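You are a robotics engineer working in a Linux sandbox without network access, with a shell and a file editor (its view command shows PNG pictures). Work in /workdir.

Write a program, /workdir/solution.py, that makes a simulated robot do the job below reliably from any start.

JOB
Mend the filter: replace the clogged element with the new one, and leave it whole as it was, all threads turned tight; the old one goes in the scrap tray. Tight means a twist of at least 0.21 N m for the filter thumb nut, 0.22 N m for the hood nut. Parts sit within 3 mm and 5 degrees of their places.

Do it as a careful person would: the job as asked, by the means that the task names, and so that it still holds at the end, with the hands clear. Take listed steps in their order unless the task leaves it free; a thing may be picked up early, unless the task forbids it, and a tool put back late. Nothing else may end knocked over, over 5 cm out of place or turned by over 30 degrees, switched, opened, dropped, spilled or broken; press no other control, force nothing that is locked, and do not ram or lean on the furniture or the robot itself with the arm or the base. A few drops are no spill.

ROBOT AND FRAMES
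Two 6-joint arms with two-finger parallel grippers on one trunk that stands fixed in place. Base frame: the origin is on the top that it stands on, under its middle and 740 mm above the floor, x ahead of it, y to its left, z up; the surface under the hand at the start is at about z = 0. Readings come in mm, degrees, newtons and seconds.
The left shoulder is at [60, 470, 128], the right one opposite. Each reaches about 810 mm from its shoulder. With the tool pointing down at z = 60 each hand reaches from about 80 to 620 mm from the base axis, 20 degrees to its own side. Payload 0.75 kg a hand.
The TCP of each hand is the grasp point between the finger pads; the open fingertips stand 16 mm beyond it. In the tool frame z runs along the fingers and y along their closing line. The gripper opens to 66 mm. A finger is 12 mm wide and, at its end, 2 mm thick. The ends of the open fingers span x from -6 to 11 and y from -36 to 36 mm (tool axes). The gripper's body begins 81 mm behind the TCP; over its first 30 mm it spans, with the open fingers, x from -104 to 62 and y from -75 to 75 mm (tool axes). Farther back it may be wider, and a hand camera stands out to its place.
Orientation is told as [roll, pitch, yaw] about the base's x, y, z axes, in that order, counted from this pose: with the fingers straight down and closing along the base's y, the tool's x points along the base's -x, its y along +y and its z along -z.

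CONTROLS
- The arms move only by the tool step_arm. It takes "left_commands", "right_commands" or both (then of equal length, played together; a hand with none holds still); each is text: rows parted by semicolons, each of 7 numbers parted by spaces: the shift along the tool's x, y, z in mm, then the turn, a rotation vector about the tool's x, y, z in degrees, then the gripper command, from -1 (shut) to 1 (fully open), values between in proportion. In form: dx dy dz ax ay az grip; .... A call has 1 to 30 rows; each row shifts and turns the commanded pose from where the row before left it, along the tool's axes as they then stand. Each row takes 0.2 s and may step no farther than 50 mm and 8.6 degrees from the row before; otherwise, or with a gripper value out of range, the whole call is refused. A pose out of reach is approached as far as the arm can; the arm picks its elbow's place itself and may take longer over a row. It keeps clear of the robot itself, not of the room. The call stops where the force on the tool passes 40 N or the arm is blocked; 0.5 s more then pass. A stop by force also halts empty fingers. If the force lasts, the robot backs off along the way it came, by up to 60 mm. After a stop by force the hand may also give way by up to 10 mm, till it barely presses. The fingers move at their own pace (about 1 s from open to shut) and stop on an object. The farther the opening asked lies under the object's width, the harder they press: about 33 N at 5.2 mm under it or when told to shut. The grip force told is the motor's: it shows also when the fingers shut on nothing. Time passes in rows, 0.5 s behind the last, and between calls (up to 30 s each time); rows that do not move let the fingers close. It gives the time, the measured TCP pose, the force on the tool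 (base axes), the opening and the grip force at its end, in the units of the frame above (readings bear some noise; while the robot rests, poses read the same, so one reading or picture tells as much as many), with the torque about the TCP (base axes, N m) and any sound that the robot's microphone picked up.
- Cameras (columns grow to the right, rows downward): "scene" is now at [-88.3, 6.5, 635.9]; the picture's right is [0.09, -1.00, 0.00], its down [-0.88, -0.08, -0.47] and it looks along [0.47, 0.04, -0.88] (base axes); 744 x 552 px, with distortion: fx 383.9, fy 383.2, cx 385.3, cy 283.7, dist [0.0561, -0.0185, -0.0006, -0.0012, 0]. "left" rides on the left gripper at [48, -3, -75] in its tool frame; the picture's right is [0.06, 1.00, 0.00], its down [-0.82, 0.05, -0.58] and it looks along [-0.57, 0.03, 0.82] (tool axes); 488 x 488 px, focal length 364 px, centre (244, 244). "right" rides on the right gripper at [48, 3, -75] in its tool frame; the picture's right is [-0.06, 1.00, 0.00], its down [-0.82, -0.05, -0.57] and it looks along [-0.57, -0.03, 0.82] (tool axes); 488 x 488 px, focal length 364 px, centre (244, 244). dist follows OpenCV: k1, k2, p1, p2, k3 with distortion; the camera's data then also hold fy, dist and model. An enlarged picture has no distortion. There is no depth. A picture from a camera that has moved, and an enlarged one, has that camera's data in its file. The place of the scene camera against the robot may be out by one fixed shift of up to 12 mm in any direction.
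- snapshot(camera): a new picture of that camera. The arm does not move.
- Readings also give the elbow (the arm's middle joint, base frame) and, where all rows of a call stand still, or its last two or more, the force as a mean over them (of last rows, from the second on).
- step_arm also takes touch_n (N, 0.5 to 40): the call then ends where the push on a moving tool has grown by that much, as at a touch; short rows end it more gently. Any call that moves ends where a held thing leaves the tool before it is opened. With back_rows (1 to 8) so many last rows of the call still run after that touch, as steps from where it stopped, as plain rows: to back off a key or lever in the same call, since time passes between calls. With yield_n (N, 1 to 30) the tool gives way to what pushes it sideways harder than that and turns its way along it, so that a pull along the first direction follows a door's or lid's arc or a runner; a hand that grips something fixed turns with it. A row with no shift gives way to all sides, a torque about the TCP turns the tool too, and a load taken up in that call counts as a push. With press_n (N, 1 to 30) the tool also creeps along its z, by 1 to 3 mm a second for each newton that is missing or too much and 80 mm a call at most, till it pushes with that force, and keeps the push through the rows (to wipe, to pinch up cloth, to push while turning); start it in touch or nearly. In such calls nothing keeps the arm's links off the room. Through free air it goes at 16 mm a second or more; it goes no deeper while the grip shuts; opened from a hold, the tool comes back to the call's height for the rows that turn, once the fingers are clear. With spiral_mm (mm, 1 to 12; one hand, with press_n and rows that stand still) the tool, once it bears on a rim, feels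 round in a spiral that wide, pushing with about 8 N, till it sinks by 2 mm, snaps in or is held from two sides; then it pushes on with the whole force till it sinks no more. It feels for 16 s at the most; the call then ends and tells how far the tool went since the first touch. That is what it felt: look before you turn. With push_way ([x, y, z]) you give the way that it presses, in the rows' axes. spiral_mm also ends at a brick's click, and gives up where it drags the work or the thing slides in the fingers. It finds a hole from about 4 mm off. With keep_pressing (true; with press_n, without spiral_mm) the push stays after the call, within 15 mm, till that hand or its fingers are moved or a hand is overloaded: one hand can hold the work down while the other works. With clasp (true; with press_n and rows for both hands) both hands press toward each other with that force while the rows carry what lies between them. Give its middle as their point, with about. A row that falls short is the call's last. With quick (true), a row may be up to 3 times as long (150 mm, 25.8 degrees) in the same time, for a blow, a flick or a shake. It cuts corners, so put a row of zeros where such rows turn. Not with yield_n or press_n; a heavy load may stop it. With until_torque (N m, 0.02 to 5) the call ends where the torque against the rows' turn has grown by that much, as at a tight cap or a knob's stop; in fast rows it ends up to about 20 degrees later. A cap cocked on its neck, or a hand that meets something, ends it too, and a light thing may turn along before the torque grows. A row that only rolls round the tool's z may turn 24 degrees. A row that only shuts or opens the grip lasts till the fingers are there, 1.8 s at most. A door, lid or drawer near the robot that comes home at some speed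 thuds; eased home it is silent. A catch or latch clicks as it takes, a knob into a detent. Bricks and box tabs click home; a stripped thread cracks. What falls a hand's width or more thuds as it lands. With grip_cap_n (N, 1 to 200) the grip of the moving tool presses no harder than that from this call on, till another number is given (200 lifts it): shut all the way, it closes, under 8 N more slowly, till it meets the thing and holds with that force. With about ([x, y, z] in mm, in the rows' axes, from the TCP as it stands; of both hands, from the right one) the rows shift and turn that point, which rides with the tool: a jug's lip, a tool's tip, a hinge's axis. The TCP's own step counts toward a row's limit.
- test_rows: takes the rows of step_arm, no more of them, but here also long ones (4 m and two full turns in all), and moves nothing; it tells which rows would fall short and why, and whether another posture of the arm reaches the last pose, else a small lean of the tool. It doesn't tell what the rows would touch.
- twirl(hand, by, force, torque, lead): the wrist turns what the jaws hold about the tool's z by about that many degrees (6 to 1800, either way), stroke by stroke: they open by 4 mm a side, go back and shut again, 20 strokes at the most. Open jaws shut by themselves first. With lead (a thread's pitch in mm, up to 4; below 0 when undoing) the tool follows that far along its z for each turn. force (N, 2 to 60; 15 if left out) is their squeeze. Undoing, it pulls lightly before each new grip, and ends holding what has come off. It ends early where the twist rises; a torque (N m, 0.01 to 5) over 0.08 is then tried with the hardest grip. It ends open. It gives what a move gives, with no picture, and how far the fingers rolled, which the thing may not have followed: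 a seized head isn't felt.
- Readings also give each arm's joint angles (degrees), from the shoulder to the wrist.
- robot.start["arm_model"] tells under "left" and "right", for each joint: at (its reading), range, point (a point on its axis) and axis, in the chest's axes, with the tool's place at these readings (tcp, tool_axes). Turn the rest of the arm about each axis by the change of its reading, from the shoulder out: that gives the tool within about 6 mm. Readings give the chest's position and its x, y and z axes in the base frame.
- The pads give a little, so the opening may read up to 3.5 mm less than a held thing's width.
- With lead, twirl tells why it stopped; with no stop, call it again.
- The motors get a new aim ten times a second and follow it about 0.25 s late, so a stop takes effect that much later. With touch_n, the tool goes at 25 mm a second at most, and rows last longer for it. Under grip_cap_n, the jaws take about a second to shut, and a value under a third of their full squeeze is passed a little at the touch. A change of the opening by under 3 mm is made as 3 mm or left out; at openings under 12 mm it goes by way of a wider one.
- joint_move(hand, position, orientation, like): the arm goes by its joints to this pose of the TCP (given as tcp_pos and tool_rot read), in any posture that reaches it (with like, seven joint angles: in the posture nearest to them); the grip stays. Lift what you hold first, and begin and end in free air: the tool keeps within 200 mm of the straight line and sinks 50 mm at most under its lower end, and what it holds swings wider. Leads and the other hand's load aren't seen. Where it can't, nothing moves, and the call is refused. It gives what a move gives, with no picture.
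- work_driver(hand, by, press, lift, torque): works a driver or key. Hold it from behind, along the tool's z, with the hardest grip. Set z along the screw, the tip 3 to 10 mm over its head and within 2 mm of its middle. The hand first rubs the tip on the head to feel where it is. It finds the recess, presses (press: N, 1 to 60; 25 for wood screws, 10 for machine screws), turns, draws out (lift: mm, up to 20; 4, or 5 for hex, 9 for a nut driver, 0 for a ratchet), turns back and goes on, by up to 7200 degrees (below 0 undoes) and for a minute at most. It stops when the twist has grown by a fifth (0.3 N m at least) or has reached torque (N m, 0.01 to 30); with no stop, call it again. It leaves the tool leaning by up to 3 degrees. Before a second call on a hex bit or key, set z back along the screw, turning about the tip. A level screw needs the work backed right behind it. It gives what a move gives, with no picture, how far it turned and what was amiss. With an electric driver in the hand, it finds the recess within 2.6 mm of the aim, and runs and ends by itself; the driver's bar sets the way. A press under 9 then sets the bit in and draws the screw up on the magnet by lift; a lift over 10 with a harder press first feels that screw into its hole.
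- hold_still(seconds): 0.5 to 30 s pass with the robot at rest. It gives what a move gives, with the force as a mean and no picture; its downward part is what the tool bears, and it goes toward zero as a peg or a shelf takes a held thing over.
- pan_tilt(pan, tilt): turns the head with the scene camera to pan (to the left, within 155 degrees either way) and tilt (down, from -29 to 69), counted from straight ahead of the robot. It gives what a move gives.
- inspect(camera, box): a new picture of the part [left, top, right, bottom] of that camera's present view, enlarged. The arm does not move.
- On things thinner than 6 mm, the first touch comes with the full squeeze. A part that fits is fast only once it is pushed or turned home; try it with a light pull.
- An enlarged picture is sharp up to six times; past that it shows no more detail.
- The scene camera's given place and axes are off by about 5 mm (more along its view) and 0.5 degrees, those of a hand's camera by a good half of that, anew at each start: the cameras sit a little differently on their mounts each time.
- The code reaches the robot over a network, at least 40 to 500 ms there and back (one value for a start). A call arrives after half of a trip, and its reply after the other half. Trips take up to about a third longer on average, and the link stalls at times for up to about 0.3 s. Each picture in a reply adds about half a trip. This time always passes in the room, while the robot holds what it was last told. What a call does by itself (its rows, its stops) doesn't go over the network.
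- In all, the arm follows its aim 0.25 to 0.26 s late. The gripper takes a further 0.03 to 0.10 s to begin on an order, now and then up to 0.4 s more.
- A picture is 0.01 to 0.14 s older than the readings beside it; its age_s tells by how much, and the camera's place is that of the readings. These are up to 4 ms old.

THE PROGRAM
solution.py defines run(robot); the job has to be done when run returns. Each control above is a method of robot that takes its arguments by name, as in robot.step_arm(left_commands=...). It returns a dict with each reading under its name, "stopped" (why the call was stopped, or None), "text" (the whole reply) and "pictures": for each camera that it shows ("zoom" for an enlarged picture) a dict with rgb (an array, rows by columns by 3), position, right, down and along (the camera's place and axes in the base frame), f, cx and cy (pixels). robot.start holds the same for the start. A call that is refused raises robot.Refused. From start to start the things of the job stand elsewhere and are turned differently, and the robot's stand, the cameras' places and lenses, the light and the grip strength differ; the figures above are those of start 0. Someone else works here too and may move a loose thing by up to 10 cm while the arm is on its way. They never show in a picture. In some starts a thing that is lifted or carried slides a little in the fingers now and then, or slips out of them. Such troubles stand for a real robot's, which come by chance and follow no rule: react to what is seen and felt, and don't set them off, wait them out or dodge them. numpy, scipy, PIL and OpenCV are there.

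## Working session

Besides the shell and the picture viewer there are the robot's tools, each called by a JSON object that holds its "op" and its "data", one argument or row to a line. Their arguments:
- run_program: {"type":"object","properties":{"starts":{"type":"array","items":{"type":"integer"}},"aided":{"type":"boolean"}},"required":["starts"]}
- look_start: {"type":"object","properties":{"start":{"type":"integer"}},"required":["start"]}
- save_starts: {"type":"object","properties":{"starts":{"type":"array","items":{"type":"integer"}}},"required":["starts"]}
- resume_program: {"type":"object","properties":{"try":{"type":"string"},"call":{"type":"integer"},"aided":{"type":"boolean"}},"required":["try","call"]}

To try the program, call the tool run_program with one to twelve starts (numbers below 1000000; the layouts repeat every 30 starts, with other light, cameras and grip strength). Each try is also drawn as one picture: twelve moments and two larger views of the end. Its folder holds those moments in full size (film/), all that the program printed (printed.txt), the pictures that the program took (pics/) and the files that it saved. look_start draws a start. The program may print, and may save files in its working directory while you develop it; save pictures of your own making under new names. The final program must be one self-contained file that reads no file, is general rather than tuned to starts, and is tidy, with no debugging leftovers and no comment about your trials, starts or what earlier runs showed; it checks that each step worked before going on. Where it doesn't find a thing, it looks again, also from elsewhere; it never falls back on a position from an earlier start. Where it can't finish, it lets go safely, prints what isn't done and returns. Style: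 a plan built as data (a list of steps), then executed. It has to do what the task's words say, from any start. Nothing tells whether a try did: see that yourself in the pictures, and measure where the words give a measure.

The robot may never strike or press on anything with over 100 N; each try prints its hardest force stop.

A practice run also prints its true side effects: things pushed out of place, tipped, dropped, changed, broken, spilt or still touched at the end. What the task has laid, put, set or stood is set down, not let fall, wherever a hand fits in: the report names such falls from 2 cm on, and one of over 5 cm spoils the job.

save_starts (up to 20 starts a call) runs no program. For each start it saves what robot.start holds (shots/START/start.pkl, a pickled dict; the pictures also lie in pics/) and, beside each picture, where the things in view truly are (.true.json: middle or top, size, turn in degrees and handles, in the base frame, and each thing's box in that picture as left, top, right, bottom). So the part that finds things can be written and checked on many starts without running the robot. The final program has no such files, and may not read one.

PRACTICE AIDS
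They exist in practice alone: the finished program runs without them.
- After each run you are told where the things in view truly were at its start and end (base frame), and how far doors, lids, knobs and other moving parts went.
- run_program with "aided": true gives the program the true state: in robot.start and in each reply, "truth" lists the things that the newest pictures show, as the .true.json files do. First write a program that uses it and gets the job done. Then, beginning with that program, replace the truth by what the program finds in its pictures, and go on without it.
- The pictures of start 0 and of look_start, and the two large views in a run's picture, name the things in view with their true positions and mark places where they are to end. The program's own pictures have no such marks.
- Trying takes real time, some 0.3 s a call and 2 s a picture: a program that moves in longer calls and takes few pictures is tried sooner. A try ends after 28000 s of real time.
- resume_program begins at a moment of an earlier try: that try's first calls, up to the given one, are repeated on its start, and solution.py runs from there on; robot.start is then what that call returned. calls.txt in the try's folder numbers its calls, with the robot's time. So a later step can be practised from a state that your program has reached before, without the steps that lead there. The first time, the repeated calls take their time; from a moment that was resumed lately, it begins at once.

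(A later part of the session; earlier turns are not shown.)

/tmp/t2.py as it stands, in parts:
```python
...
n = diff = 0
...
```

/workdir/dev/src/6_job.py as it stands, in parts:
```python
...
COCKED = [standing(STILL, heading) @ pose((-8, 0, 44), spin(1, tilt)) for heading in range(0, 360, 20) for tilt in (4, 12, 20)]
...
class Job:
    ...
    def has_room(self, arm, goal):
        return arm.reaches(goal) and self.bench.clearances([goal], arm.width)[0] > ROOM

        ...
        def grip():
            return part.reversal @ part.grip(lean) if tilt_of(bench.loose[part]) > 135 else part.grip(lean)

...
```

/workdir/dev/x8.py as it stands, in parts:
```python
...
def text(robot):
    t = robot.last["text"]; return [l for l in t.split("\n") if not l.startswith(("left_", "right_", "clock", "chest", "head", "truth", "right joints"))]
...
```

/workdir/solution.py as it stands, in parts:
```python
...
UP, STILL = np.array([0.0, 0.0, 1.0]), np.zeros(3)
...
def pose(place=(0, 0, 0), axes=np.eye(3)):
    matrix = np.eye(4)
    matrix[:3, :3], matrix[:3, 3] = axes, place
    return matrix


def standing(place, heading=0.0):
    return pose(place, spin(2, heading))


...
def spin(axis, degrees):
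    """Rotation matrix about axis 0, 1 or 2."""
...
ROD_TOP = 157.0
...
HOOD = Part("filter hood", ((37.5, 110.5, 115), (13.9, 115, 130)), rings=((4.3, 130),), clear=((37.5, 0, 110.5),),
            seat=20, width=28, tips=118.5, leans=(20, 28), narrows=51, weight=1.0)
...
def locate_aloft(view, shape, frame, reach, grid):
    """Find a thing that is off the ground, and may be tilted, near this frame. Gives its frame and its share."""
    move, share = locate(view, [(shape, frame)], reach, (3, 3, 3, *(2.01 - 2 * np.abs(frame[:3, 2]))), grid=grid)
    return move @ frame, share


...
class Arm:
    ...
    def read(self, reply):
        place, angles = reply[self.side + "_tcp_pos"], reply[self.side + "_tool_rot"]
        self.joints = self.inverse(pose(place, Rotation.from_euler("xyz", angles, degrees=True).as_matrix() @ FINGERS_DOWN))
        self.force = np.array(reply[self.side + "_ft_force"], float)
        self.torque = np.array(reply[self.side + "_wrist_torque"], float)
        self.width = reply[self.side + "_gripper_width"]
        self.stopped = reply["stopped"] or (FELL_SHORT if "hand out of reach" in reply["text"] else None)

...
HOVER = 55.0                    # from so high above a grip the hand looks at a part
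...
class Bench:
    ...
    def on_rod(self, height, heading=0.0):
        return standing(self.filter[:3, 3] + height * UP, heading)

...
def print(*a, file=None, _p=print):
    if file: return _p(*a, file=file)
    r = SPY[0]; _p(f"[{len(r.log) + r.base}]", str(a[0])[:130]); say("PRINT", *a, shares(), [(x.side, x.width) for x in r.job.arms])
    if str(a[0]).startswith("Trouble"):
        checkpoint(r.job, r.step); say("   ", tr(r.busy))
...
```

View /tmp/v.png

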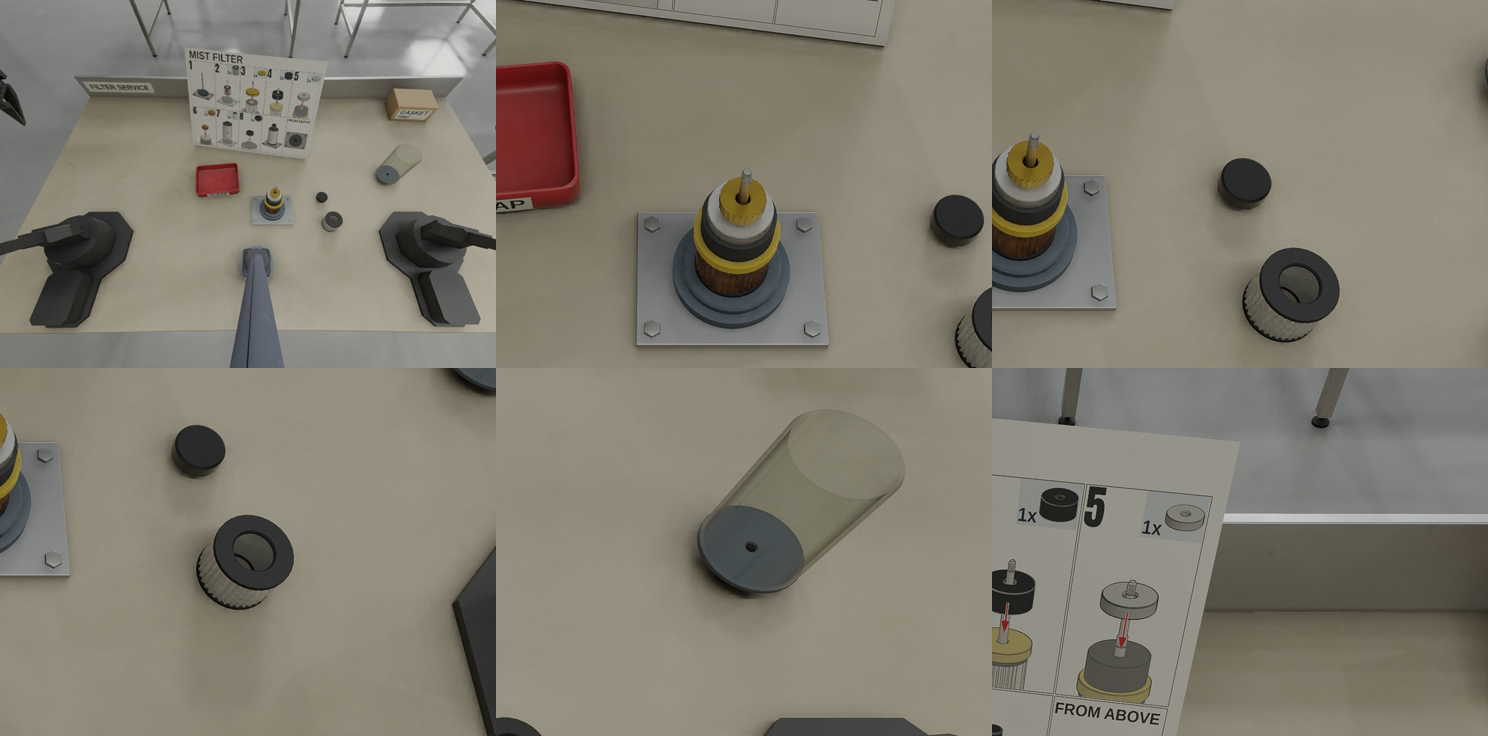

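```bash
cd /workdir/runs; grep -l -E "LANDED.*z2(77|81)" 058_start*/log.txt; for f in $(grep -l -E "LANDED.*z2(77|81)" 058_start*/log.txt); do grep -B9 -A3 -E "LANDED.*z2(77|81)" $f | cut -c1-190; echo; done
```

```text
058_start12/log.txt
058_start18/log.txt
[1025]   feel True F [  6.8 -17.7   7.2] tw 0.03 load [269.8   8.8 158.6]
[1031]   feel False F [-8.9 21.5 -8.9] tw -0.03 load [273.3  14.  172.9]
[1035]   load [0.94] lean 0 slid [ 0.3 -0.1  1.5] [ 0.4  6.2 -0. ] w 34.0 at [265.9   9.4 166.9] true [268.0, 1.0] z164.0 tilt 6 yaw -139.0
[1035]   cal left 0.75 [ 0.4 -0.3  0.1] [-0.2 -0.7  0.4  3.1 -0.3 -2.   7.1 12.7 -0.1]
[1035] PRINT Trouble: the hood nut sits askew in the fingers. [] [('right', 66.0), ('left', 34.0)]
[1035]     true [268.0, 1.0] z164.0 tilt 6 yaw -139.0
[1043]   tray 1.00 [310.7 252.1] true [314.0, 248.0] z0.0 tilt 0 yaw -104.0
[1045]   on table scene [0.86, 0.19] {'clogged element': [311.0, 250.0, 3.0]}
[1045]   survey {'clogged element': ([311.0, 250.0, 3.0], 0)} tray [310.7 252.1] leaflet [438.3  94.2]
[1045] LANDED hood nut true [243.0, 510.0] z277.0 tilt 8 yaw 149.0 | seen [] [] 
[1049]   load [0.95] lean 0 slid [ 0.5 -0.   1.1] [ 0.6  6.6 -0. ] w 34.0 at [124.3  80.6  51. ] true [123.0, 70.0] z50.0 tilt 2 yaw 53.0
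[1057]   feel True F [ 0.6 -1.8 16.8] tw 0.07 load [122.6  74.7   0.3]
[1061]   part [0.86] [121.9  73.3   0.3]  true [120.0, 63.0] z0.0 tilt 0 yaw 51.0

[888]   feel False F [-0.1  1.1 -7.8] tw -0.03 tool [167.  -55.2 152.3]
[891]   load [0.94] lean 0 slid [-3.7  0.1  0.7] [-0.   0.7  0. ] w 26.3 at [167.  -59.4 172. ] true [170.0, -51.0] z172.0 tilt 0 yaw 117.0
[896]   load [0.94] lean 0 slid [-3.8  0.2  0.9] [-0.2  1.1  0. ] w 26.3 at [166.  -55.3 168.1] true [171.0, -47.0] z168.0 tilt 1 yaw 62.0
[896]   cal right 0.72 [1.7 1.7 0.5] [ 1.3  0.  -0.3 -3.1 -0.5  1.5 -1.6 -1.8 -0.3]
[896] PRINT Trouble: the filter thumb nut sits askew in the fingers. [] [('right', 26.3), ('left', 65.9)]
[896]     true [171.0, -47.0] z168.0 tilt 1 yaw 62.0
[905]   tray 1.00 [188.4 183.7] old true [195.0, 189.0] z0.0 tilt 0 yaw -115.0
[910]   on table scene [0.85, 0.77, 0.72, 0.22, 0.21, 0.21, 0.16, 0.13] {'hood nut': [94.0, -231.0, 1.0], 'clogged element': [192.0, 184.0, 4.0], 'filter hood': [274.0, -607.0, -2.0]}
[910]   survey {'hood nut': ([94.0, -231.0, 1.0], 0), 'filter hood': ([274.0, -607.0, -2.0], 0), 'clogged element': ([192.0, 184.0, 4.0], 0)} tray [188.4 183.7] leaflet [ 329.  -159.3]
[910] LANDED filter thumb nut true [247.0, -519.0] z281.0 tilt 1 yaw 178.0 | seen [] [] 
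[914]   load [0.98] lean 0 slid [-3.7  0.1  0.9] [-0.3  1.3  0. ] w 26.3 at [ 170.1 -211.    54.8] true [169.0, -209.0] z54.0 tilt 1 yaw -124.0
[919]   feel True F [-0.9 -1.1 22.3] tw 0.08 load [ 170.  -210.2   -0.6]
[923]   part [0.93] [ 169.9 -209.6   -0.8]  true [169.0, -207.0] z0.0 tilt 0 yaw -124.0
```

```bash
cd /workdir/dev; ./build.sh; diff -u src_055/6_job.py src/6_job.py | grep -E '^[+-]' | cut -c1-170; python3 -m pyflakes ../solution.py 2>&1 | head; python3 - <<'E'
import ast, re, collections
s = open('/workdir/solution.py').read(); t = ast.parse(s)
print(len(s.splitlines()), 'lines; longest', max(map(len, s.splitlines())), '; triple blanks', s.count('\n\n\n\n'))
names = [n.name for n in ast.walk(t) if isinstance(n, (ast.FunctionDef, ast.ClassDef))] + [x.id for n in t.body if isinstance(n, ast.Assign) for tg in n.targets for x in ast.walk(tg) if isinstance(x, ast.Name)]
print('unused', [n for n in names if len(re.findall(r'\b'+n+r'\b', s)) < 2])
print('suspect', re.findall(r'(?i)open\(|pickle|truth|debug|start \d|trial|earlier run', s))
E
```

```text
--- src_055/6_job.py	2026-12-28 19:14:10.502175017 +0000
+++ src/6_job.py	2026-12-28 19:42:35.284604742 +0000
+COCKED = [standing(STILL, heading) @ pose((-8, 0, 44), spin(1, tilt)) for heading in range(0, 360, 20) for tilt in (4, 12, 20)]
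-        known = [*self.bench.stack, *self.bench.loose, *(arm.held for arm in self.arms)]
+        known = [*self.bench.stack, *self.bench.loose, *(arm.held for arm in self.arms), *[HOOD] * (self.bench.cocked is not None)]
+        bench.cocked = None
-        """See whether a part has slipped down the rod."""
+        """See whether a part has slipped down the rod. If the hood's hole has missed the rod, it hangs cocked on the tip."""
+        elif part is HOOD:
+            frame, share = max((locate_aloft(view, part, bench.filter @ frame, (12, 12, 0), 2.0) for frame in COCKED), key=lambda fit: fit[1])
+            for _ in range(3):
+                frame, share = locate_aloft(view, part, frame, (4, 4, 0), 1.0)
+            bench.cocked = frame if share > PLAIN else None
-        arm.go(bench.on_rod(ROD_TOP + 14, bearing(arm.load[:, 0])) @ arm.grip, 6, ROUGHLY)
+        self.lift_off(arm)
+
+    def lift_off(self, arm):
+        arm.go(self.bench.on_rod(ROD_TOP + 14, bearing(arm.load[:, 0])) @ arm.grip, 6, ROUGHLY)
-        """Turn the nut stroke by stroke till a light pull lifts it."""
+        """Turn the nut stroke by stroke till a light pull lifts it. One that was dropped gets the pull first."""
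-        for _ in range(16):
+        for stroke in [0] * (nut in bench.dropped) + [STROKE] * 16:
-            arm.play(arm.rows_to_relax() + arm.rows_to_roll(-STROKE, 16))
-            bench.stack[nut] = min(bench.stack[nut] + nut.pitch * STROKE / 360, nut.seat + 6 * nut.pitch)
+            arm.play(arm.rows_to_relax() + arm.rows_to_roll(-stroke, 16))
+            bench.stack[nut] = min(bench.stack[nut] + nut.pitch * stroke / 360, nut.seat + 6 * nut.pitch)
-            arm.release(opening_for(nut), STROKE)
+            arm.release(opening_for(nut), stroke)
+    def take_aloft(self, arm, part, frame, lean):
+        """Take a part that is off the ground, coming along its axis and looking twice on the way."""
+        for distance, reach, grid in ((HOVER, 16, 2.0), (18, 4, 1.0)):
+            arm.go(frame @ shifted(part.grip(lean), distance * UP), 10, ROUGHLY)
+            arm.relax()
+            frame, share = locate_aloft(arm.look(), part, frame, (reach,) * 3, grid)
+            if share < SURE:
+                raise Trouble(f"the {arm.side} hand can't make out the {part.name}")
+        self.grasp(arm, part, frame @ part.grip(lean))
+        arm.held, arm.grip, arm.lean = part, part.grip(lean), lean
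+
+    def take_cocked_hood(self):
+        """Take the hood as it hangs on the rod's tip, set it straight and lift it off."""
+        bench, options = self.bench, []
+        for arm, aside, lean in product(self.arms, (0, 30, -30), (0, 20, 35, 45)):
+            heading = arm.heading_to(bench.filter[:3, 3]) + aside
+            frame = squared(bench.cocked, spin(2, heading)[:, 1])
+            above, *further = (at @ HOOD.grip(lean) for at in (frame @ pose(HOVER * UP), frame, bench.on_rod(ROD_TOP + 14, heading)))
+            if self.has_room(arm, above):
+                options.append((min(*map(arm.spare, (above, *further)), 25) - abs(aside) / 10 - abs(lean - 20) / 5, arm, frame, heading, lean))
+        if not options:
+            raise Trouble("the cocked hood is out of reach")
+        _, arm, frame, heading, lean = max(options, key=lambda option: option[0])
+        self.move(arm, frame @ shifted(HOOD.grip(lean), HOVER * UP))
+        arm.play(arm.rows_to_grip(FULL_OPENING))
+        self.take_aloft(arm, HOOD, frame, lean)
+        bench.cocked = None
+        arm.go(bench.on_rod(HOOD.narrows + 6, heading) @ arm.grip, 4, ROUGHLY)
+        self.lift_off(arm)
+
-
-        def goal(distance):
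-            return frame @ shifted(nut.grip(0), distance * UP)
-
+        apart = frame @ shifted(nut.grip(0), HOVER * UP)
-        taker.travel(taker.sweep(self.bench.route(taker, goal(HOVER)), 34))
+        taker.travel(taker.sweep(self.bench.route(taker, apart), 34))
-            for distance, reach, grid in ((HOVER, 16, 2.0), (18, 4, 1.0)):
-                taker.go(goal(distance), 10, ROUGHLY)
-                taker.relax()
-                move, share = locate(taker.look(), [(nut, frame)], (reach,) * 3, (3, 3, 3, 2, 0.01, 2), grid=grid)
-                if share < SURE:
-                    raise Trouble(f"the {taker.side} hand can't make out the {nut.name}")
-                frame = move @ frame
-            self.grasp(taker, nut, goal(0))
-            taker.held, taker.grip, taker.lean = nut, nut.grip(0), 0
+            self.take_aloft(taker, nut, frame, 0)
-            taker.go(goal(HOVER), 10, ROUGHLY)
+            taker.go(apart, 10, ROUGHLY)
+        if part is HOOD and self.bench.cocked is not None:
+            self.take_cocked_hood()
-        at_rod = norm((arm.tool - bench.filter)[:2, 3]) < 40 if bench.filter is not None else False
-        height = (bench.top + 16 if at_rod else HOVER) - lowest
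-        if at_rod and arm.held and height > 12 and arm.feel(shifted(arm.tool, 12 * UP), 4):
+        at_rod = norm((arm.tool - bench.filter)[:2, 3]) < 55 if bench.filter is not None else False
+        height = (bench.top + 32 if at_rod else HOVER) - lowest
+        if at_rod and arm.held and lowest < bench.top + 4 and arm.feel(shifted(arm.tool, 12 * UP), 4):
python3.13: No module named pyflakes
1756 lines; longest 147 ; triple blanks 0
unused ['run']
suspect []
```

```bash
cd /workdir/dev; python3 - <<'E'
def sub(path, old, new):
    s = open(path).read(); assert s.count(old) == 1, (old, s.count(old)); open(path, 'w').write(s.replace(old, new))
J = 'src/6_job.py'
sub(J, ''', *[HOOD] * (self.bench.cocked is not None)]
''', ''']
        if self.bench.cocked is not None:
            known.append(HOOD)
''')
sub(J, '''COCKED = [standing(STILL, heading) @ pose((-8, 0, 44), spin(1, tilt)) for heading in range(0, 360, 20) for tilt in (4, 12, 20)]
''', '''COCKED = [standing(STILL, heading) @ pose((-8, 0, 44), spin(1, tilt))   # how the hood may hang on the rod's tip
          for heading in range(0, 360, 20) for tilt in (4, 12, 20)]
''')
sub(J, '''            frame, share = max((locate_aloft(view, part, bench.filter @ frame, (12, 12, 0), 2.0) for frame in COCKED), key=lambda fit: fit[1])
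''', '''            fits = [locate_aloft(view, part, bench.filter @ frame, (12, 12, 0), 2.0) for frame in COCKED]
            frame, share = max(fits, key=lambda fit: fit[1])
''')
sub(J, '''            above, *further = (at @ HOOD.grip(lean) for at in (frame @ pose(HOVER * UP), frame, bench.on_rod(ROD_TOP + 14, heading)))
            if self.has_room(arm, above):
                options.append((min(*map(arm.spare, (above, *further)), 25) - abs(aside) / 10 - abs(lean - 20) / 5, arm, frame, heading, lean))
''', '''            tools = [at @ HOOD.grip(lean) for at in (frame @ pose(HOVER * UP), frame, bench.on_rod(ROD_TOP + 14, heading))]
            if self.has_room(arm, tools[0]):
                merit = min(*map(arm.spare, tools), 25) - abs(aside) / 10 - abs(lean - 20) / 5
                options.append((merit, arm, frame, heading, lean))
''')
E
./build.sh; python3 -c "import ast; ast.parse(open('/workdir/solution.py').read())"; cp ../solution.py clean_059.py; cp -r src src_059; md5sum ../solution.py; tail -12 ../solution.py
```

```text
7feae8b468aeef24544e0226828cbdea  ../solution.py
    ("check the tray and take the hands away", Job.withdraw),
]


def run(robot):
    job = Job(robot)
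    for number, (_, step, *arguments) in enumerate(PLAN):
        if not job.carry_out(step, *arguments):
            job.carry_out(Job.give_up)
            print("Not done: " + "; ".join(words for words, *_ in PLAN[number:]) + ".")
            return
    print("The filter is mended.")
```

{"op": "run_program", "data": {
  "starts": [230,231,232,233,234,235,236,237,238,239,240,241]
}}

```text
start 230: the program ran to its end; ended at 1596 s after 869 calls; force stops 0; side effects: none; picture: runs/059_start230/film.png
truly, at the start (base frame, mm): new element middle [201.0, -153.0, 23.0], turned 5.0 degrees; baffle disc middle [170.0, 0.0, 78.0], turned -90.0 degrees; charcoal cartridge middle [170.0, 0.0, 92.0], turned -90.0 degrees; filter hood middle [170.0, 0.0, 85.0], turned -90.0 degrees; hood nut middle [170.0, 0.0, 160.0], turned -90.0 degrees; clogged element middle [170.0, 0.0, 51.0], turned -90.0 degrees; scrap tray top [75.0, 251.0, 4.0], turned -90.0 degrees; filter leaflet middle [516.0, -24.0, 133.0], turned -88.0 degrees; scrap tray middle [75.0, 251.0, 15.0], turned -90.0 degrees
truly, at the end (base frame, mm): new element middle [170.0, 0.0, 51.0], turned 37.0 degrees; baffle disc middle [170.0, 1.0, 78.0], turned -90.0 degrees; charcoal cartridge middle [169.0, 0.0, 92.0], turned -91.0 degrees; filter hood middle [171.0, 0.0, 85.0], turned -90.0 degrees; hood nut middle [170.0, 0.0, 160.0], turned -12.0 degrees; clogged element middle [69.0, 251.0, 27.0], turned 1.0 degrees; scrap tray top [75.0, 251.0, 4.0], turned -90.0 degrees; scrap tray middle [75.0, 251.0, 15.0], turned -90.0 degrees
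The filter is mended.

start 231: the program ran to its end; ended at 1715 s after 885 calls; force stops 0; side effects: none; picture: runs/059_start231/film.png
truly, at the start (base frame, mm): new element middle [148.0, -297.0, 23.0], turned -41.0 degrees; baffle disc middle [270.0, -100.0, 78.0], turned -90.0 degrees; charcoal cartridge middle [270.0, -100.0, 92.0], turned -90.0 degrees; filter hood middle [270.0, -100.0, 85.0], turned -90.0 degrees; hood nut middle [270.0, -100.0, 160.0], turned -90.0 degrees; clogged element middle [270.0, -100.0, 51.0], turned -90.0 degrees; scrap tray top [156.0, 32.0, 4.0], turned -96.0 degrees; filter leaflet middle [494.0, -111.0, 133.0], turned -84.0 degrees
truly, at the end (base frame, mm): new element middle [271.0, -99.0, 51.0], turned 58.0 degrees; baffle disc middle [270.0, -100.0, 78.0], turned -138.0 degrees; charcoal cartridge middle [271.0, -100.0, 92.0], turned -76.0 degrees; clamp disc middle [270.0, -101.0, 106.0], turned -81.0 degrees; filter hood middle [271.0, -100.0, 85.0], turned -88.0 degrees; filter thumb nut middle [270.0, -100.0, 118.0], turned -124.0 degrees; hood nut middle [270.0, -100.0, 160.0], turned -22.0 degrees; clogged element middle [156.0, 36.0, 27.0], turned -70.0 degrees; scrap tray top [156.0, 33.0, 4.0], turned -96.0 degrees
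Trouble: the filter thumb nut is not properly held.
The filter is mended.

start 232: the program ran to its end; ended at 1833 s after 991 calls; force stops 2, the hardest at 57 N; side effects: none; picture: runs/059_start232/film.png
truly, at the start (base frame, mm): new element middle [215.0, -162.0, 23.0], turned 43.0 degrees; baffle disc middle [170.0, 0.0, 78.0], turned -90.0 degrees; charcoal cartridge middle [170.0, 0.0, 92.0], turned -90.0 degrees; filter hood middle [170.0, 0.0, 85.0], turned -90.0 degrees; hood nut middle [170.0, 0.0, 160.0], turned -90.0 degrees; clogged element middle [170.0, 0.0, 51.0], turned -90.0 degrees; scrap tray top [66.0, 225.0, 4.0], turned -110.0 degrees; filter leaflet middle [461.0, 3.0, 133.0], turned -78.0 degrees; scrap tray middle [66.0, 225.0, 15.0], turned -110.0 degrees
truly, at the end (base frame, mm): new element middle [170.0, 1.0, 51.0], turned 30.0 degrees; baffle disc middle [170.0, 0.0, 78.0], turned -91.0 degrees; charcoal cartridge middle [170.0, 0.0, 92.0], turned -91.0 degrees; filter hood middle [170.0, 0.0, 85.0], turned -90.0 degrees; hood nut middle [170.0, 0.0, 160.0], turned -94.0 degrees; clogged element middle [64.0, 222.0, 27.0], turned -3.0 degrees; scrap tray top [66.0, 225.0, 4.0], turned -110.0 degrees; gasket carton middle [600.0, -550.0, 35.0], turned -95.0 degrees
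Trouble: the left arm was stopped (stopped in row 5 (left hand): the force on the tool passed its limit at 40 N (the readings are from after the stop); the commanded pose is now the measured one).
Trouble: the hood nut is not properly held.
The filter is mended.

start 233: the program ran to its end; ended at 1840 s after 910 calls; force stops 0; side effects: none; picture: runs/059_start233/film.png
truly, at the start (base frame, mm): new element middle [189.0, -320.0, 23.0], turned -45.0 degrees; baffle disc middle [270.0, -100.0, 78.0], turned -90.0 degrees; charcoal cartridge middle [270.0, -100.0, 92.0], turned -90.0 degrees; filter hood middle [270.0, -100.0, 85.0], turned -90.0 degrees; hood nut middle [270.0, -100.0, 160.0], turned -90.0 degrees; clogged element middle [270.0, -100.0, 51.0], turned -90.0 degrees; scrap tray top [157.0, 130.0, 4.0], turned -130.0 degrees; filter leaflet middle [512.0, -234.0, 133.0], turned -98.0 degrees
truly, at the end (base frame, mm): new element middle [271.0, -99.0, 51.0], turned 31.0 degrees; baffle disc middle [269.0, -100.0, 78.0], turned -89.0 degrees; charcoal cartridge middle [271.0, -100.0, 92.0], turned -74.0 degrees; clamp disc middle [271.0, -100.0, 106.0], turned -78.0 degrees; filter hood middle [270.0, -99.0, 85.0], turned -93.0 degrees; filter thumb nut middle [270.0, -100.0, 118.0], turned 27.0 degrees; hood nut middle [270.0, -100.0, 160.0], turned -27.0 degrees; clogged element middle [159.0, 129.0, 27.0], turned -65.0 degrees; scrap tray top [158.0, 131.0, 4.0], turned -130.0 degrees
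Trouble: the right arm was stopped (stopped in row 8 (right hand): the held thing left the tool; the commanded pose is now the measured one).
Trouble: the new element is not where it was.
The filter is mended.

start 234: the program ran to its end; ended at 1645 s after 851 calls; force stops 0; side effects: none; picture: runs/059_start234/film.png
truly, at the start (base frame, mm): new element middle [320.0, -257.0, 23.0], turned 6.0 degrees; baffle disc middle [270.0, -100.0, 78.0], turned -90.0 degrees; charcoal cartridge middle [270.0, -100.0, 92.0], turned -90.0 degrees; filter hood middle [270.0, -100.0, 85.0], turned -90.0 degrees; hood nut middle [270.0, -100.0, 160.0], turned -90.0 degrees; clogged element middle [270.0, -100.0, 51.0], turned -90.0 degrees; scrap tray top [290.0, 93.0, 4.0], turned -83.0 degrees; filter leaflet middle [620.0, -149.0, 133.0], turned -87.0 degrees
truly, at the end (base frame, mm): new element middle [270.0, -99.0, 51.0], turned -21.0 degrees; baffle disc middle [270.0, -100.0, 78.0], turned -91.0 degrees; charcoal cartridge middle [269.0, -100.0, 92.0], turned -90.0 degrees; clamp disc middle [269.0, -101.0, 106.0], turned -89.0 degrees; filter hood middle [270.0, -100.0, 85.0], turned -89.0 degrees; filter thumb nut middle [270.0, -100.0, 118.0], turned 38.0 degrees; hood nut middle [270.0, -100.0, 160.0], turned -38.0 degrees; clogged element middle [289.0, 93.0, 27.0], turned -82.0 degrees; scrap tray top [290.0, 93.0, 4.0], turned -83.0 degrees
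The filter is mended.

start 235: the program ran to its end; ended at 1625 s after 843 calls; force stops 0; side effects: none; picture: runs/059_start235/film.png
truly, at the start (base frame, mm): new element middle [76.0, -226.0, 23.0], turned 152.0 degrees; baffle disc middle [220.0, -100.0, 78.0], turned -90.0 degrees; charcoal cartridge middle [220.0, -100.0, 92.0], turned -90.0 degrees; filter hood middle [220.0, -100.0, 85.0], turned -90.0 degrees; hood nut middle [220.0, -100.0, 160.0], turned -90.0 degrees; clogged element middle [220.0, -100.0, 51.0], turned -90.0 degrees; scrap tray top [140.0, 95.0, 4.0], turned -74.0 degrees; filter leaflet middle [580.0, -188.0, 133.0], turned -96.0 degrees
truly, at the end (base frame, mm): new element middle [221.0, -99.0, 51.0], turned 31.0 degrees; baffle disc middle [219.0, -100.0, 78.0], turned -91.0 degrees; charcoal cartridge middle [220.0, -101.0, 92.0], turned -91.0 degrees; clamp disc middle [219.0, -100.0, 106.0], turned -91.0 degrees; filter hood middle [221.0, -100.0, 85.0], turned -92.0 degrees; filter thumb nut middle [220.0, -100.0, 118.0], turned 4.0 degrees; hood nut middle [220.0, -100.0, 160.0], turned -28.0 degrees; clogged element middle [143.0, 97.0, 27.0], turned -74.0 degrees; scrap tray top [140.0, 95.0, 4.0], turned -74.0 degrees
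The filter is mended.

start 236: the program ran to its end; ended at 1827 s after 862 calls; force stops 0; side effects: none; picture: runs/059_start236/film.png
truly, at the start (base frame, mm): new element middle [110.0, -205.0, 23.0], turned 3.0 degrees; baffle disc middle [220.0, -50.0, 78.0], turned -90.0 degrees; charcoal cartridge middle [220.0, -50.0, 92.0], turned -90.0 degrees; filter hood middle [220.0, -50.0, 85.0], turned -90.0 degrees; hood nut middle [220.0, -50.0, 160.0], turned -90.0 degrees; clogged element middle [220.0, -50.0, 51.0], turned -90.0 degrees; scrap tray top [346.0, 173.0, 4.0], turned -128.0 degrees; filter leaflet middle [445.0, -168.0, 133.0], turned -93.0 degrees; scrap tray middle [346.0, 173.0, 15.0], turned -128.0 degrees
truly, at the end (base frame, mm): new element middle [220.0, -49.0, 51.0], turned 69.0 degrees; baffle disc middle [219.0, -50.0, 78.0], turned -67.0 degrees; charcoal cartridge middle [219.0, -50.0, 92.0], turned -15.0 degrees; filter hood middle [220.0, -50.0, 85.0], turned -96.0 degrees; hood nut middle [220.0, -50.0, 160.0], turned -22.0 degrees; clogged element middle [341.0, 172.0, 27.0], turned -40.0 degrees; scrap tray top [347.0, 172.0, 4.0], turned -128.0 degrees
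Trouble: the charcoal cartridge is not where it was.
The filter is mended.

start 237: the program ran to its end; ended at 1740 s after 989 calls; force stops 0; side effects: none; picture: runs/059_start237/film.png
truly, at the start (base frame, mm): new element middle [230.0, -144.0, 23.0], turned 172.0 degrees; baffle disc middle [270.0, 50.0, 78.0], turned -90.0 degrees; charcoal cartridge middle [270.0, 50.0, 92.0], turned -90.0 degrees; filter hood middle [270.0, 50.0, 85.0], turned -90.0 degrees; hood nut middle [270.0, 50.0, 160.0], turned -90.0 degrees; clogged element middle [270.0, 50.0, 51.0], turned -90.0 degrees; scrap tray top [160.0, 256.0, 4.0], turned -69.0 degrees; scrap tray middle [160.0, 256.0, 15.0], turned -69.0 degrees; filter leaflet middle [543.0, 27.0, 133.0], turned -110.0 degrees
truly, at the end (base frame, mm): new element middle [270.0, 49.0, 51.0], turned -170.0 degrees; baffle disc middle [269.0, 49.0, 78.0], turned -90.0 degrees; charcoal cartridge middle [271.0, 50.0, 92.0], turned -90.0 degrees; filter hood middle [270.0, 50.0, 85.0], turned 54.0 degrees; hood nut middle [270.0, 50.0, 160.0], turned -30.0 degrees; clogged element middle [156.0, 254.0, 27.0], turned 8.0 degrees; scrap tray top [160.0, 255.0, 4.0], turned -69.0 degrees; scrap tray middle [160.0, 255.0, 15.0], turned -69.0 degrees
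Trouble: the left arm was stopped (stopped in row 7 (left hand): the held thing left the tool; the commanded pose is now the measured one).
Trouble: the left arm was stopped (stopped in row 9 (left hand): the held thing left the tool; the commanded pose is now the measured one).
The filter is mended.

start 238: the program ran to its end; ended at 1814 s after 961 calls; force stops 0; side effects: none; picture: runs/059_start238/film.png
truly, at the start (base frame, mm): new element middle [285.0, -148.0, 23.0], turned 110.0 degrees; baffle disc middle [270.0, 0.0, 78.0], turned -90.0 degrees; charcoal cartridge middle [270.0, 0.0, 92.0], turned -90.0 degrees; filter hood middle [270.0, 0.0, 85.0], turned -90.0 degrees; hood nut middle [270.0, 0.0, 160.0], turned -90.0 degrees; clogged element middle [270.0, 0.0, 51.0], turned -90.0 degrees; scrap tray top [208.0, 165.0, 4.0], turned -72.0 degrees; scrap tray middle [208.0, 165.0, 15.0], turned -72.0 degrees; filter leaflet middle [526.0, -22.0, 133.0], turned -104.0 degrees
truly, at the end (base frame, mm): new element middle [270.0, 0.0, 51.0], turned 95.0 degrees; baffle disc middle [270.0, -1.0, 78.0], turned -89.0 degrees; charcoal cartridge middle [270.0, -1.0, 92.0], turned -87.0 degrees; filter hood middle [269.0, 0.0, 85.0], turned -86.0 degrees; hood nut middle [270.0, 0.0, 160.0], turned -4.0 degrees; clogged element middle [208.0, 158.0, 27.0], turned -39.0 degrees; scrap tray top [209.0, 164.0, 4.0], turned -72.0 degrees
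The filter is mended.

start 239: the program ran to its end; ended at 1782 s after 870 calls; force stops 0; side effects: none; picture: runs/059_start239/film.png
truly, at the start (base frame, mm): new element middle [177.0, -83.0, 23.0], turned 22.0 degrees; baffle disc middle [270.0, 50.0, 78.0], turned -90.0 degrees; charcoal cartridge middle [270.0, 50.0, 92.0], turned -90.0 degrees; filter hood middle [270.0, 50.0, 85.0], turned -90.0 degrees; hood nut middle [270.0, 50.0, 160.0], turned -90.0 degrees; clogged element middle [270.0, 50.0, 51.0], turned -90.0 degrees; scrap tray top [268.0, 298.0, 4.0], turned -92.0 degrees; scrap tray middle [268.0, 298.0, 15.0], turned -92.0 degrees
truly, at the end (base frame, mm): new element middle [270.0, 49.0, 51.0], turned 12.0 degrees; baffle disc middle [269.0, 50.0, 78.0], turned -90.0 degrees; charcoal cartridge middle [270.0, 51.0, 92.0], turned -90.0 degrees; filter hood middle [270.0, 50.0, 85.0], turned -89.0 degrees; hood nut middle [270.0, 50.0, 160.0], turned -23.0 degrees; clogged element middle [260.0, 296.0, 27.0], turned 8.0 degrees; scrap tray top [269.0, 298.0, 4.0], turned -92.0 degrees; scrap tray middle [269.0, 298.0, 15.0], turned -92.0 degrees
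The filter is mended.

start 240: the program ran to its end; ended at 1955 s after 937 calls; force stops 0; side effects: none; picture: runs/059_start240/film.png
truly, at the start (base frame, mm): new element middle [269.0, -170.0, 23.0], turned -55.0 degrees; baffle disc middle [270.0, 0.0, 78.0], turned -90.0 degrees; charcoal cartridge middle [270.0, 0.0, 92.0], turned -90.0 degrees; filter hood middle [270.0, 0.0, 85.0], turned -90.0 degrees; hood nut middle [270.0, 0.0, 160.0], turned -90.0 degrees; clogged element middle [270.0, 0.0, 51.0], turned -90.0 degrees; scrap tray top [167.0, 188.0, 4.0], turned -63.0 degrees; scrap tray middle [167.0, 188.0, 15.0], turned -63.0 degrees; filter leaflet middle [611.0, -2.0, 133.0], turned -93.0 degrees
truly, at the end (base frame, mm): new element middle [270.0, 0.0, 51.0], turned -69.0 degrees; baffle disc middle [270.0, -1.0, 78.0], turned -139.0 degrees; charcoal cartridge middle [271.0, -1.0, 92.0], turned -89.0 degrees; filter hood middle [269.0, 0.0, 85.0], turned -85.0 degrees; hood nut middle [270.0, 0.0, 160.0], turned -24.0 degrees; clogged element middle [172.0, 186.0, 27.0], turned -18.0 degrees; scrap tray top [168.0, 186.0, 4.0], turned -63.0 degrees
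Trouble: the baffle disc is not where it was.
The filter is mended.

start 241: the program ran to its end; ended at 1620 s after 835 calls; force stops 0; side effects: none; picture: runs/059_start241/film.png
truly, at the start (base frame, mm): new element middle [296.0, -308.0, 23.0], turned -168.0 degrees; baffle disc middle [270.0, -150.0, 78.0], turned -90.0 degrees; charcoal cartridge middle [270.0, -150.0, 92.0], turned -90.0 degrees; filter hood middle [270.0, -150.0, 85.0], turned -90.0 degrees; hood nut middle [270.0, -150.0, 160.0], turned -90.0 degrees; clogged element middle [270.0, -150.0, 51.0], turned -90.0 degrees; scrap tray top [180.0, 65.0, 4.0], turned -116.0 degrees; filter leaflet middle [516.0, -135.0, 133.0], turned -108.0 degrees
truly, at the end (base frame, mm): new element middle [270.0, -149.0, 51.0], turned 138.0 degrees; baffle disc middle [271.0, -150.0, 78.0], turned -90.0 degrees; charcoal cartridge middle [270.0, -151.0, 92.0], turned -139.0 degrees; clamp disc middle [270.0, -150.0, 106.0], turned -89.0 degrees; filter hood middle [270.0, -150.0, 85.0], turned -82.0 degrees; filter thumb nut middle [270.0, -150.0, 118.0], turned 27.0 degrees; hood nut middle [270.0, -150.0, 160.0], turned -27.0 degrees; clogged element middle [179.0, 63.0, 27.0], turned -69.0 degrees; scrap tray top [181.0, 66.0, 4.0], turned -116.0 degrees
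Trouble: the filter hood is not where it was.
The filter is mended.
```

```bash
cd /workdir/runs/059_start232; cat printed.txt | cut -c1-200; grep -n -i -v -E "s (step_arm|snapshot|inspect|pan_tilt)$" calls.txt | head -20; ls film; ls pics | grep scene.png | tr '\n' ' '
```

```text
Trouble: the left arm was stopped (stopped in row 5 (left hand): the force on the tool passed its limit at 40 N (the readings are from after the stop); the commanded pose is now the measured one).
Trouble: the hood nut is not properly held.
The filter is mended.
812:812 1482.2 s hold_still
814:814 1486.8 s hold_still
854:854 1548.3 s hold_still
856:856 1552.9 s hold_still
00_0s.png
01_49s.png
02_108s.png
03_189s.png
04_300s.png
05_479s.png
06_694s.png
07_831s.png
08_1026s.png
09_1345s.png
10_1567s.png
11_1833s.png
000_scene.png 010_scene.png 012_scene.png 1053_scene.png 408_scene.png 888_scene.png 924_scene.png 
```

View /workdir/runs/059_start232/film.png

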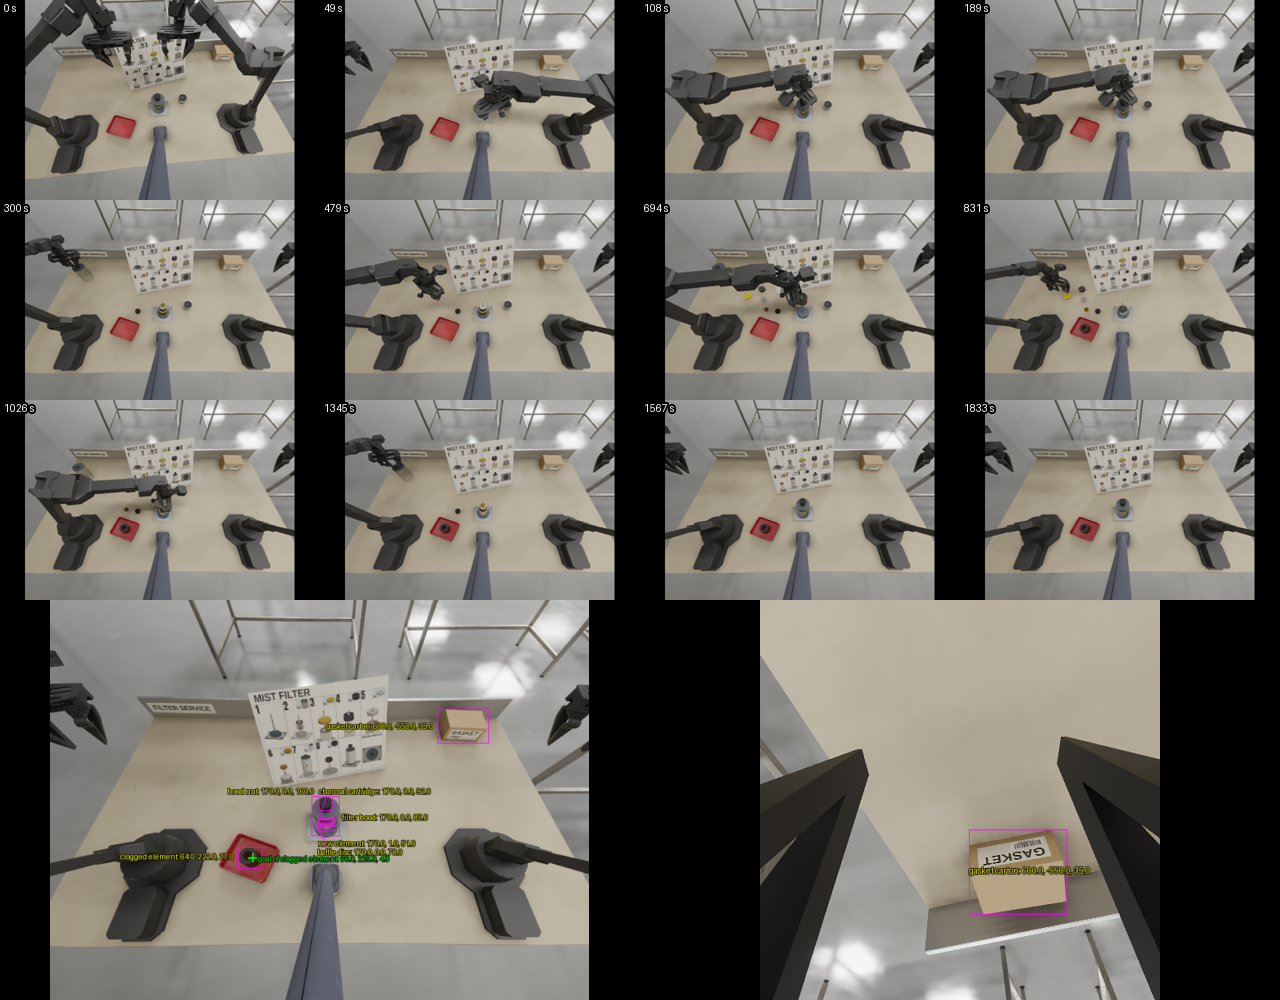

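```bash
cd /workdir/runs/059_start232; sed -n 796,856p calls.txt | awk '{printf "%s:%s:%s ", $1,$2,substr($4,1,4)}'; echo; python3 - <<'E'
import glob, json
from PIL import Image, ImageDraw
fs = sorted(glob.glob('pics/*.png'), key=lambda p: int(p.split('/')[-1].split('_')[0]))
fs = [f for f in fs if 850 < int(f.split('/')[-1].split('_')[0]) < 960 and ('left' in f)]
print(fs)
fs = fs[:12]
W=Image.new('RGB',(366*4,366*3))
for k,f in enumerate(fs):
    im=Image.open(f).convert('RGB').resize((366,366)); ImageDraw.Draw(im).text((4,4),f,fill=(255,0,0)); W.paste(im,(366*(k%4),366*(k//4)))
W.save('/tmp/v.png')
E
```

```text
796:1451.4:snap 797:1453.6:step 798:1454.4:step 799:1455.3:step 800:1456.2:step 801:1457.9:step 802:1460.0:step 803:1460.8:step 804:1461.0:snap 805:1463.6:step 806:1470.4:step 807:1475.3:step 808:1476.1:step 809:1477.0:step 810:1477.2:snap 811:1479.6:step 812:1482.2:hold 813:1484.1:step 814:1486.8:hold 815:1487.8:step 816:1488.9:step 817:1489.9:step 818:1491.0:step 819:1493.3:step 820:1495.7:step 821:1496.6:step 822:1497.5:step 823:1504.2:step 824:1505.1:step 825:1506.0:step 826:1507.2:pan_ 827:1507.3:snap 828:1508.2:insp 829:1515.2:step 830:1516.1:step 831:1517.5:step 832:1518.4:step 833:1518.5:snap 834:1521.8:step 835:1524.3:step 836:1525.1:step 837:1526.0:step 838:1526.9:step 839:1527.8:step 840:1528.7:step 841:1529.6:step 842:1530.4:step 843:1531.3:step 844:1532.2:step 845:1533.0:step 846:1533.9:step 847:1535.7:step 848:1538.9:step 849:1539.9:step 850:1541.0:step 851:1542.1:step 852:1543.2:step 853:1545.6:step 854:1548.3:hold 855:1550.3:step 856:1552.9:hold 
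['pics/852_left.png', 'pics/856_left.png', 'pics/864_left.png', 'pics/870_left.png', 'pics/894_left.png', 'pics/930_left.png', 'pics/952_left.png', 'pics/956_left.png']
```

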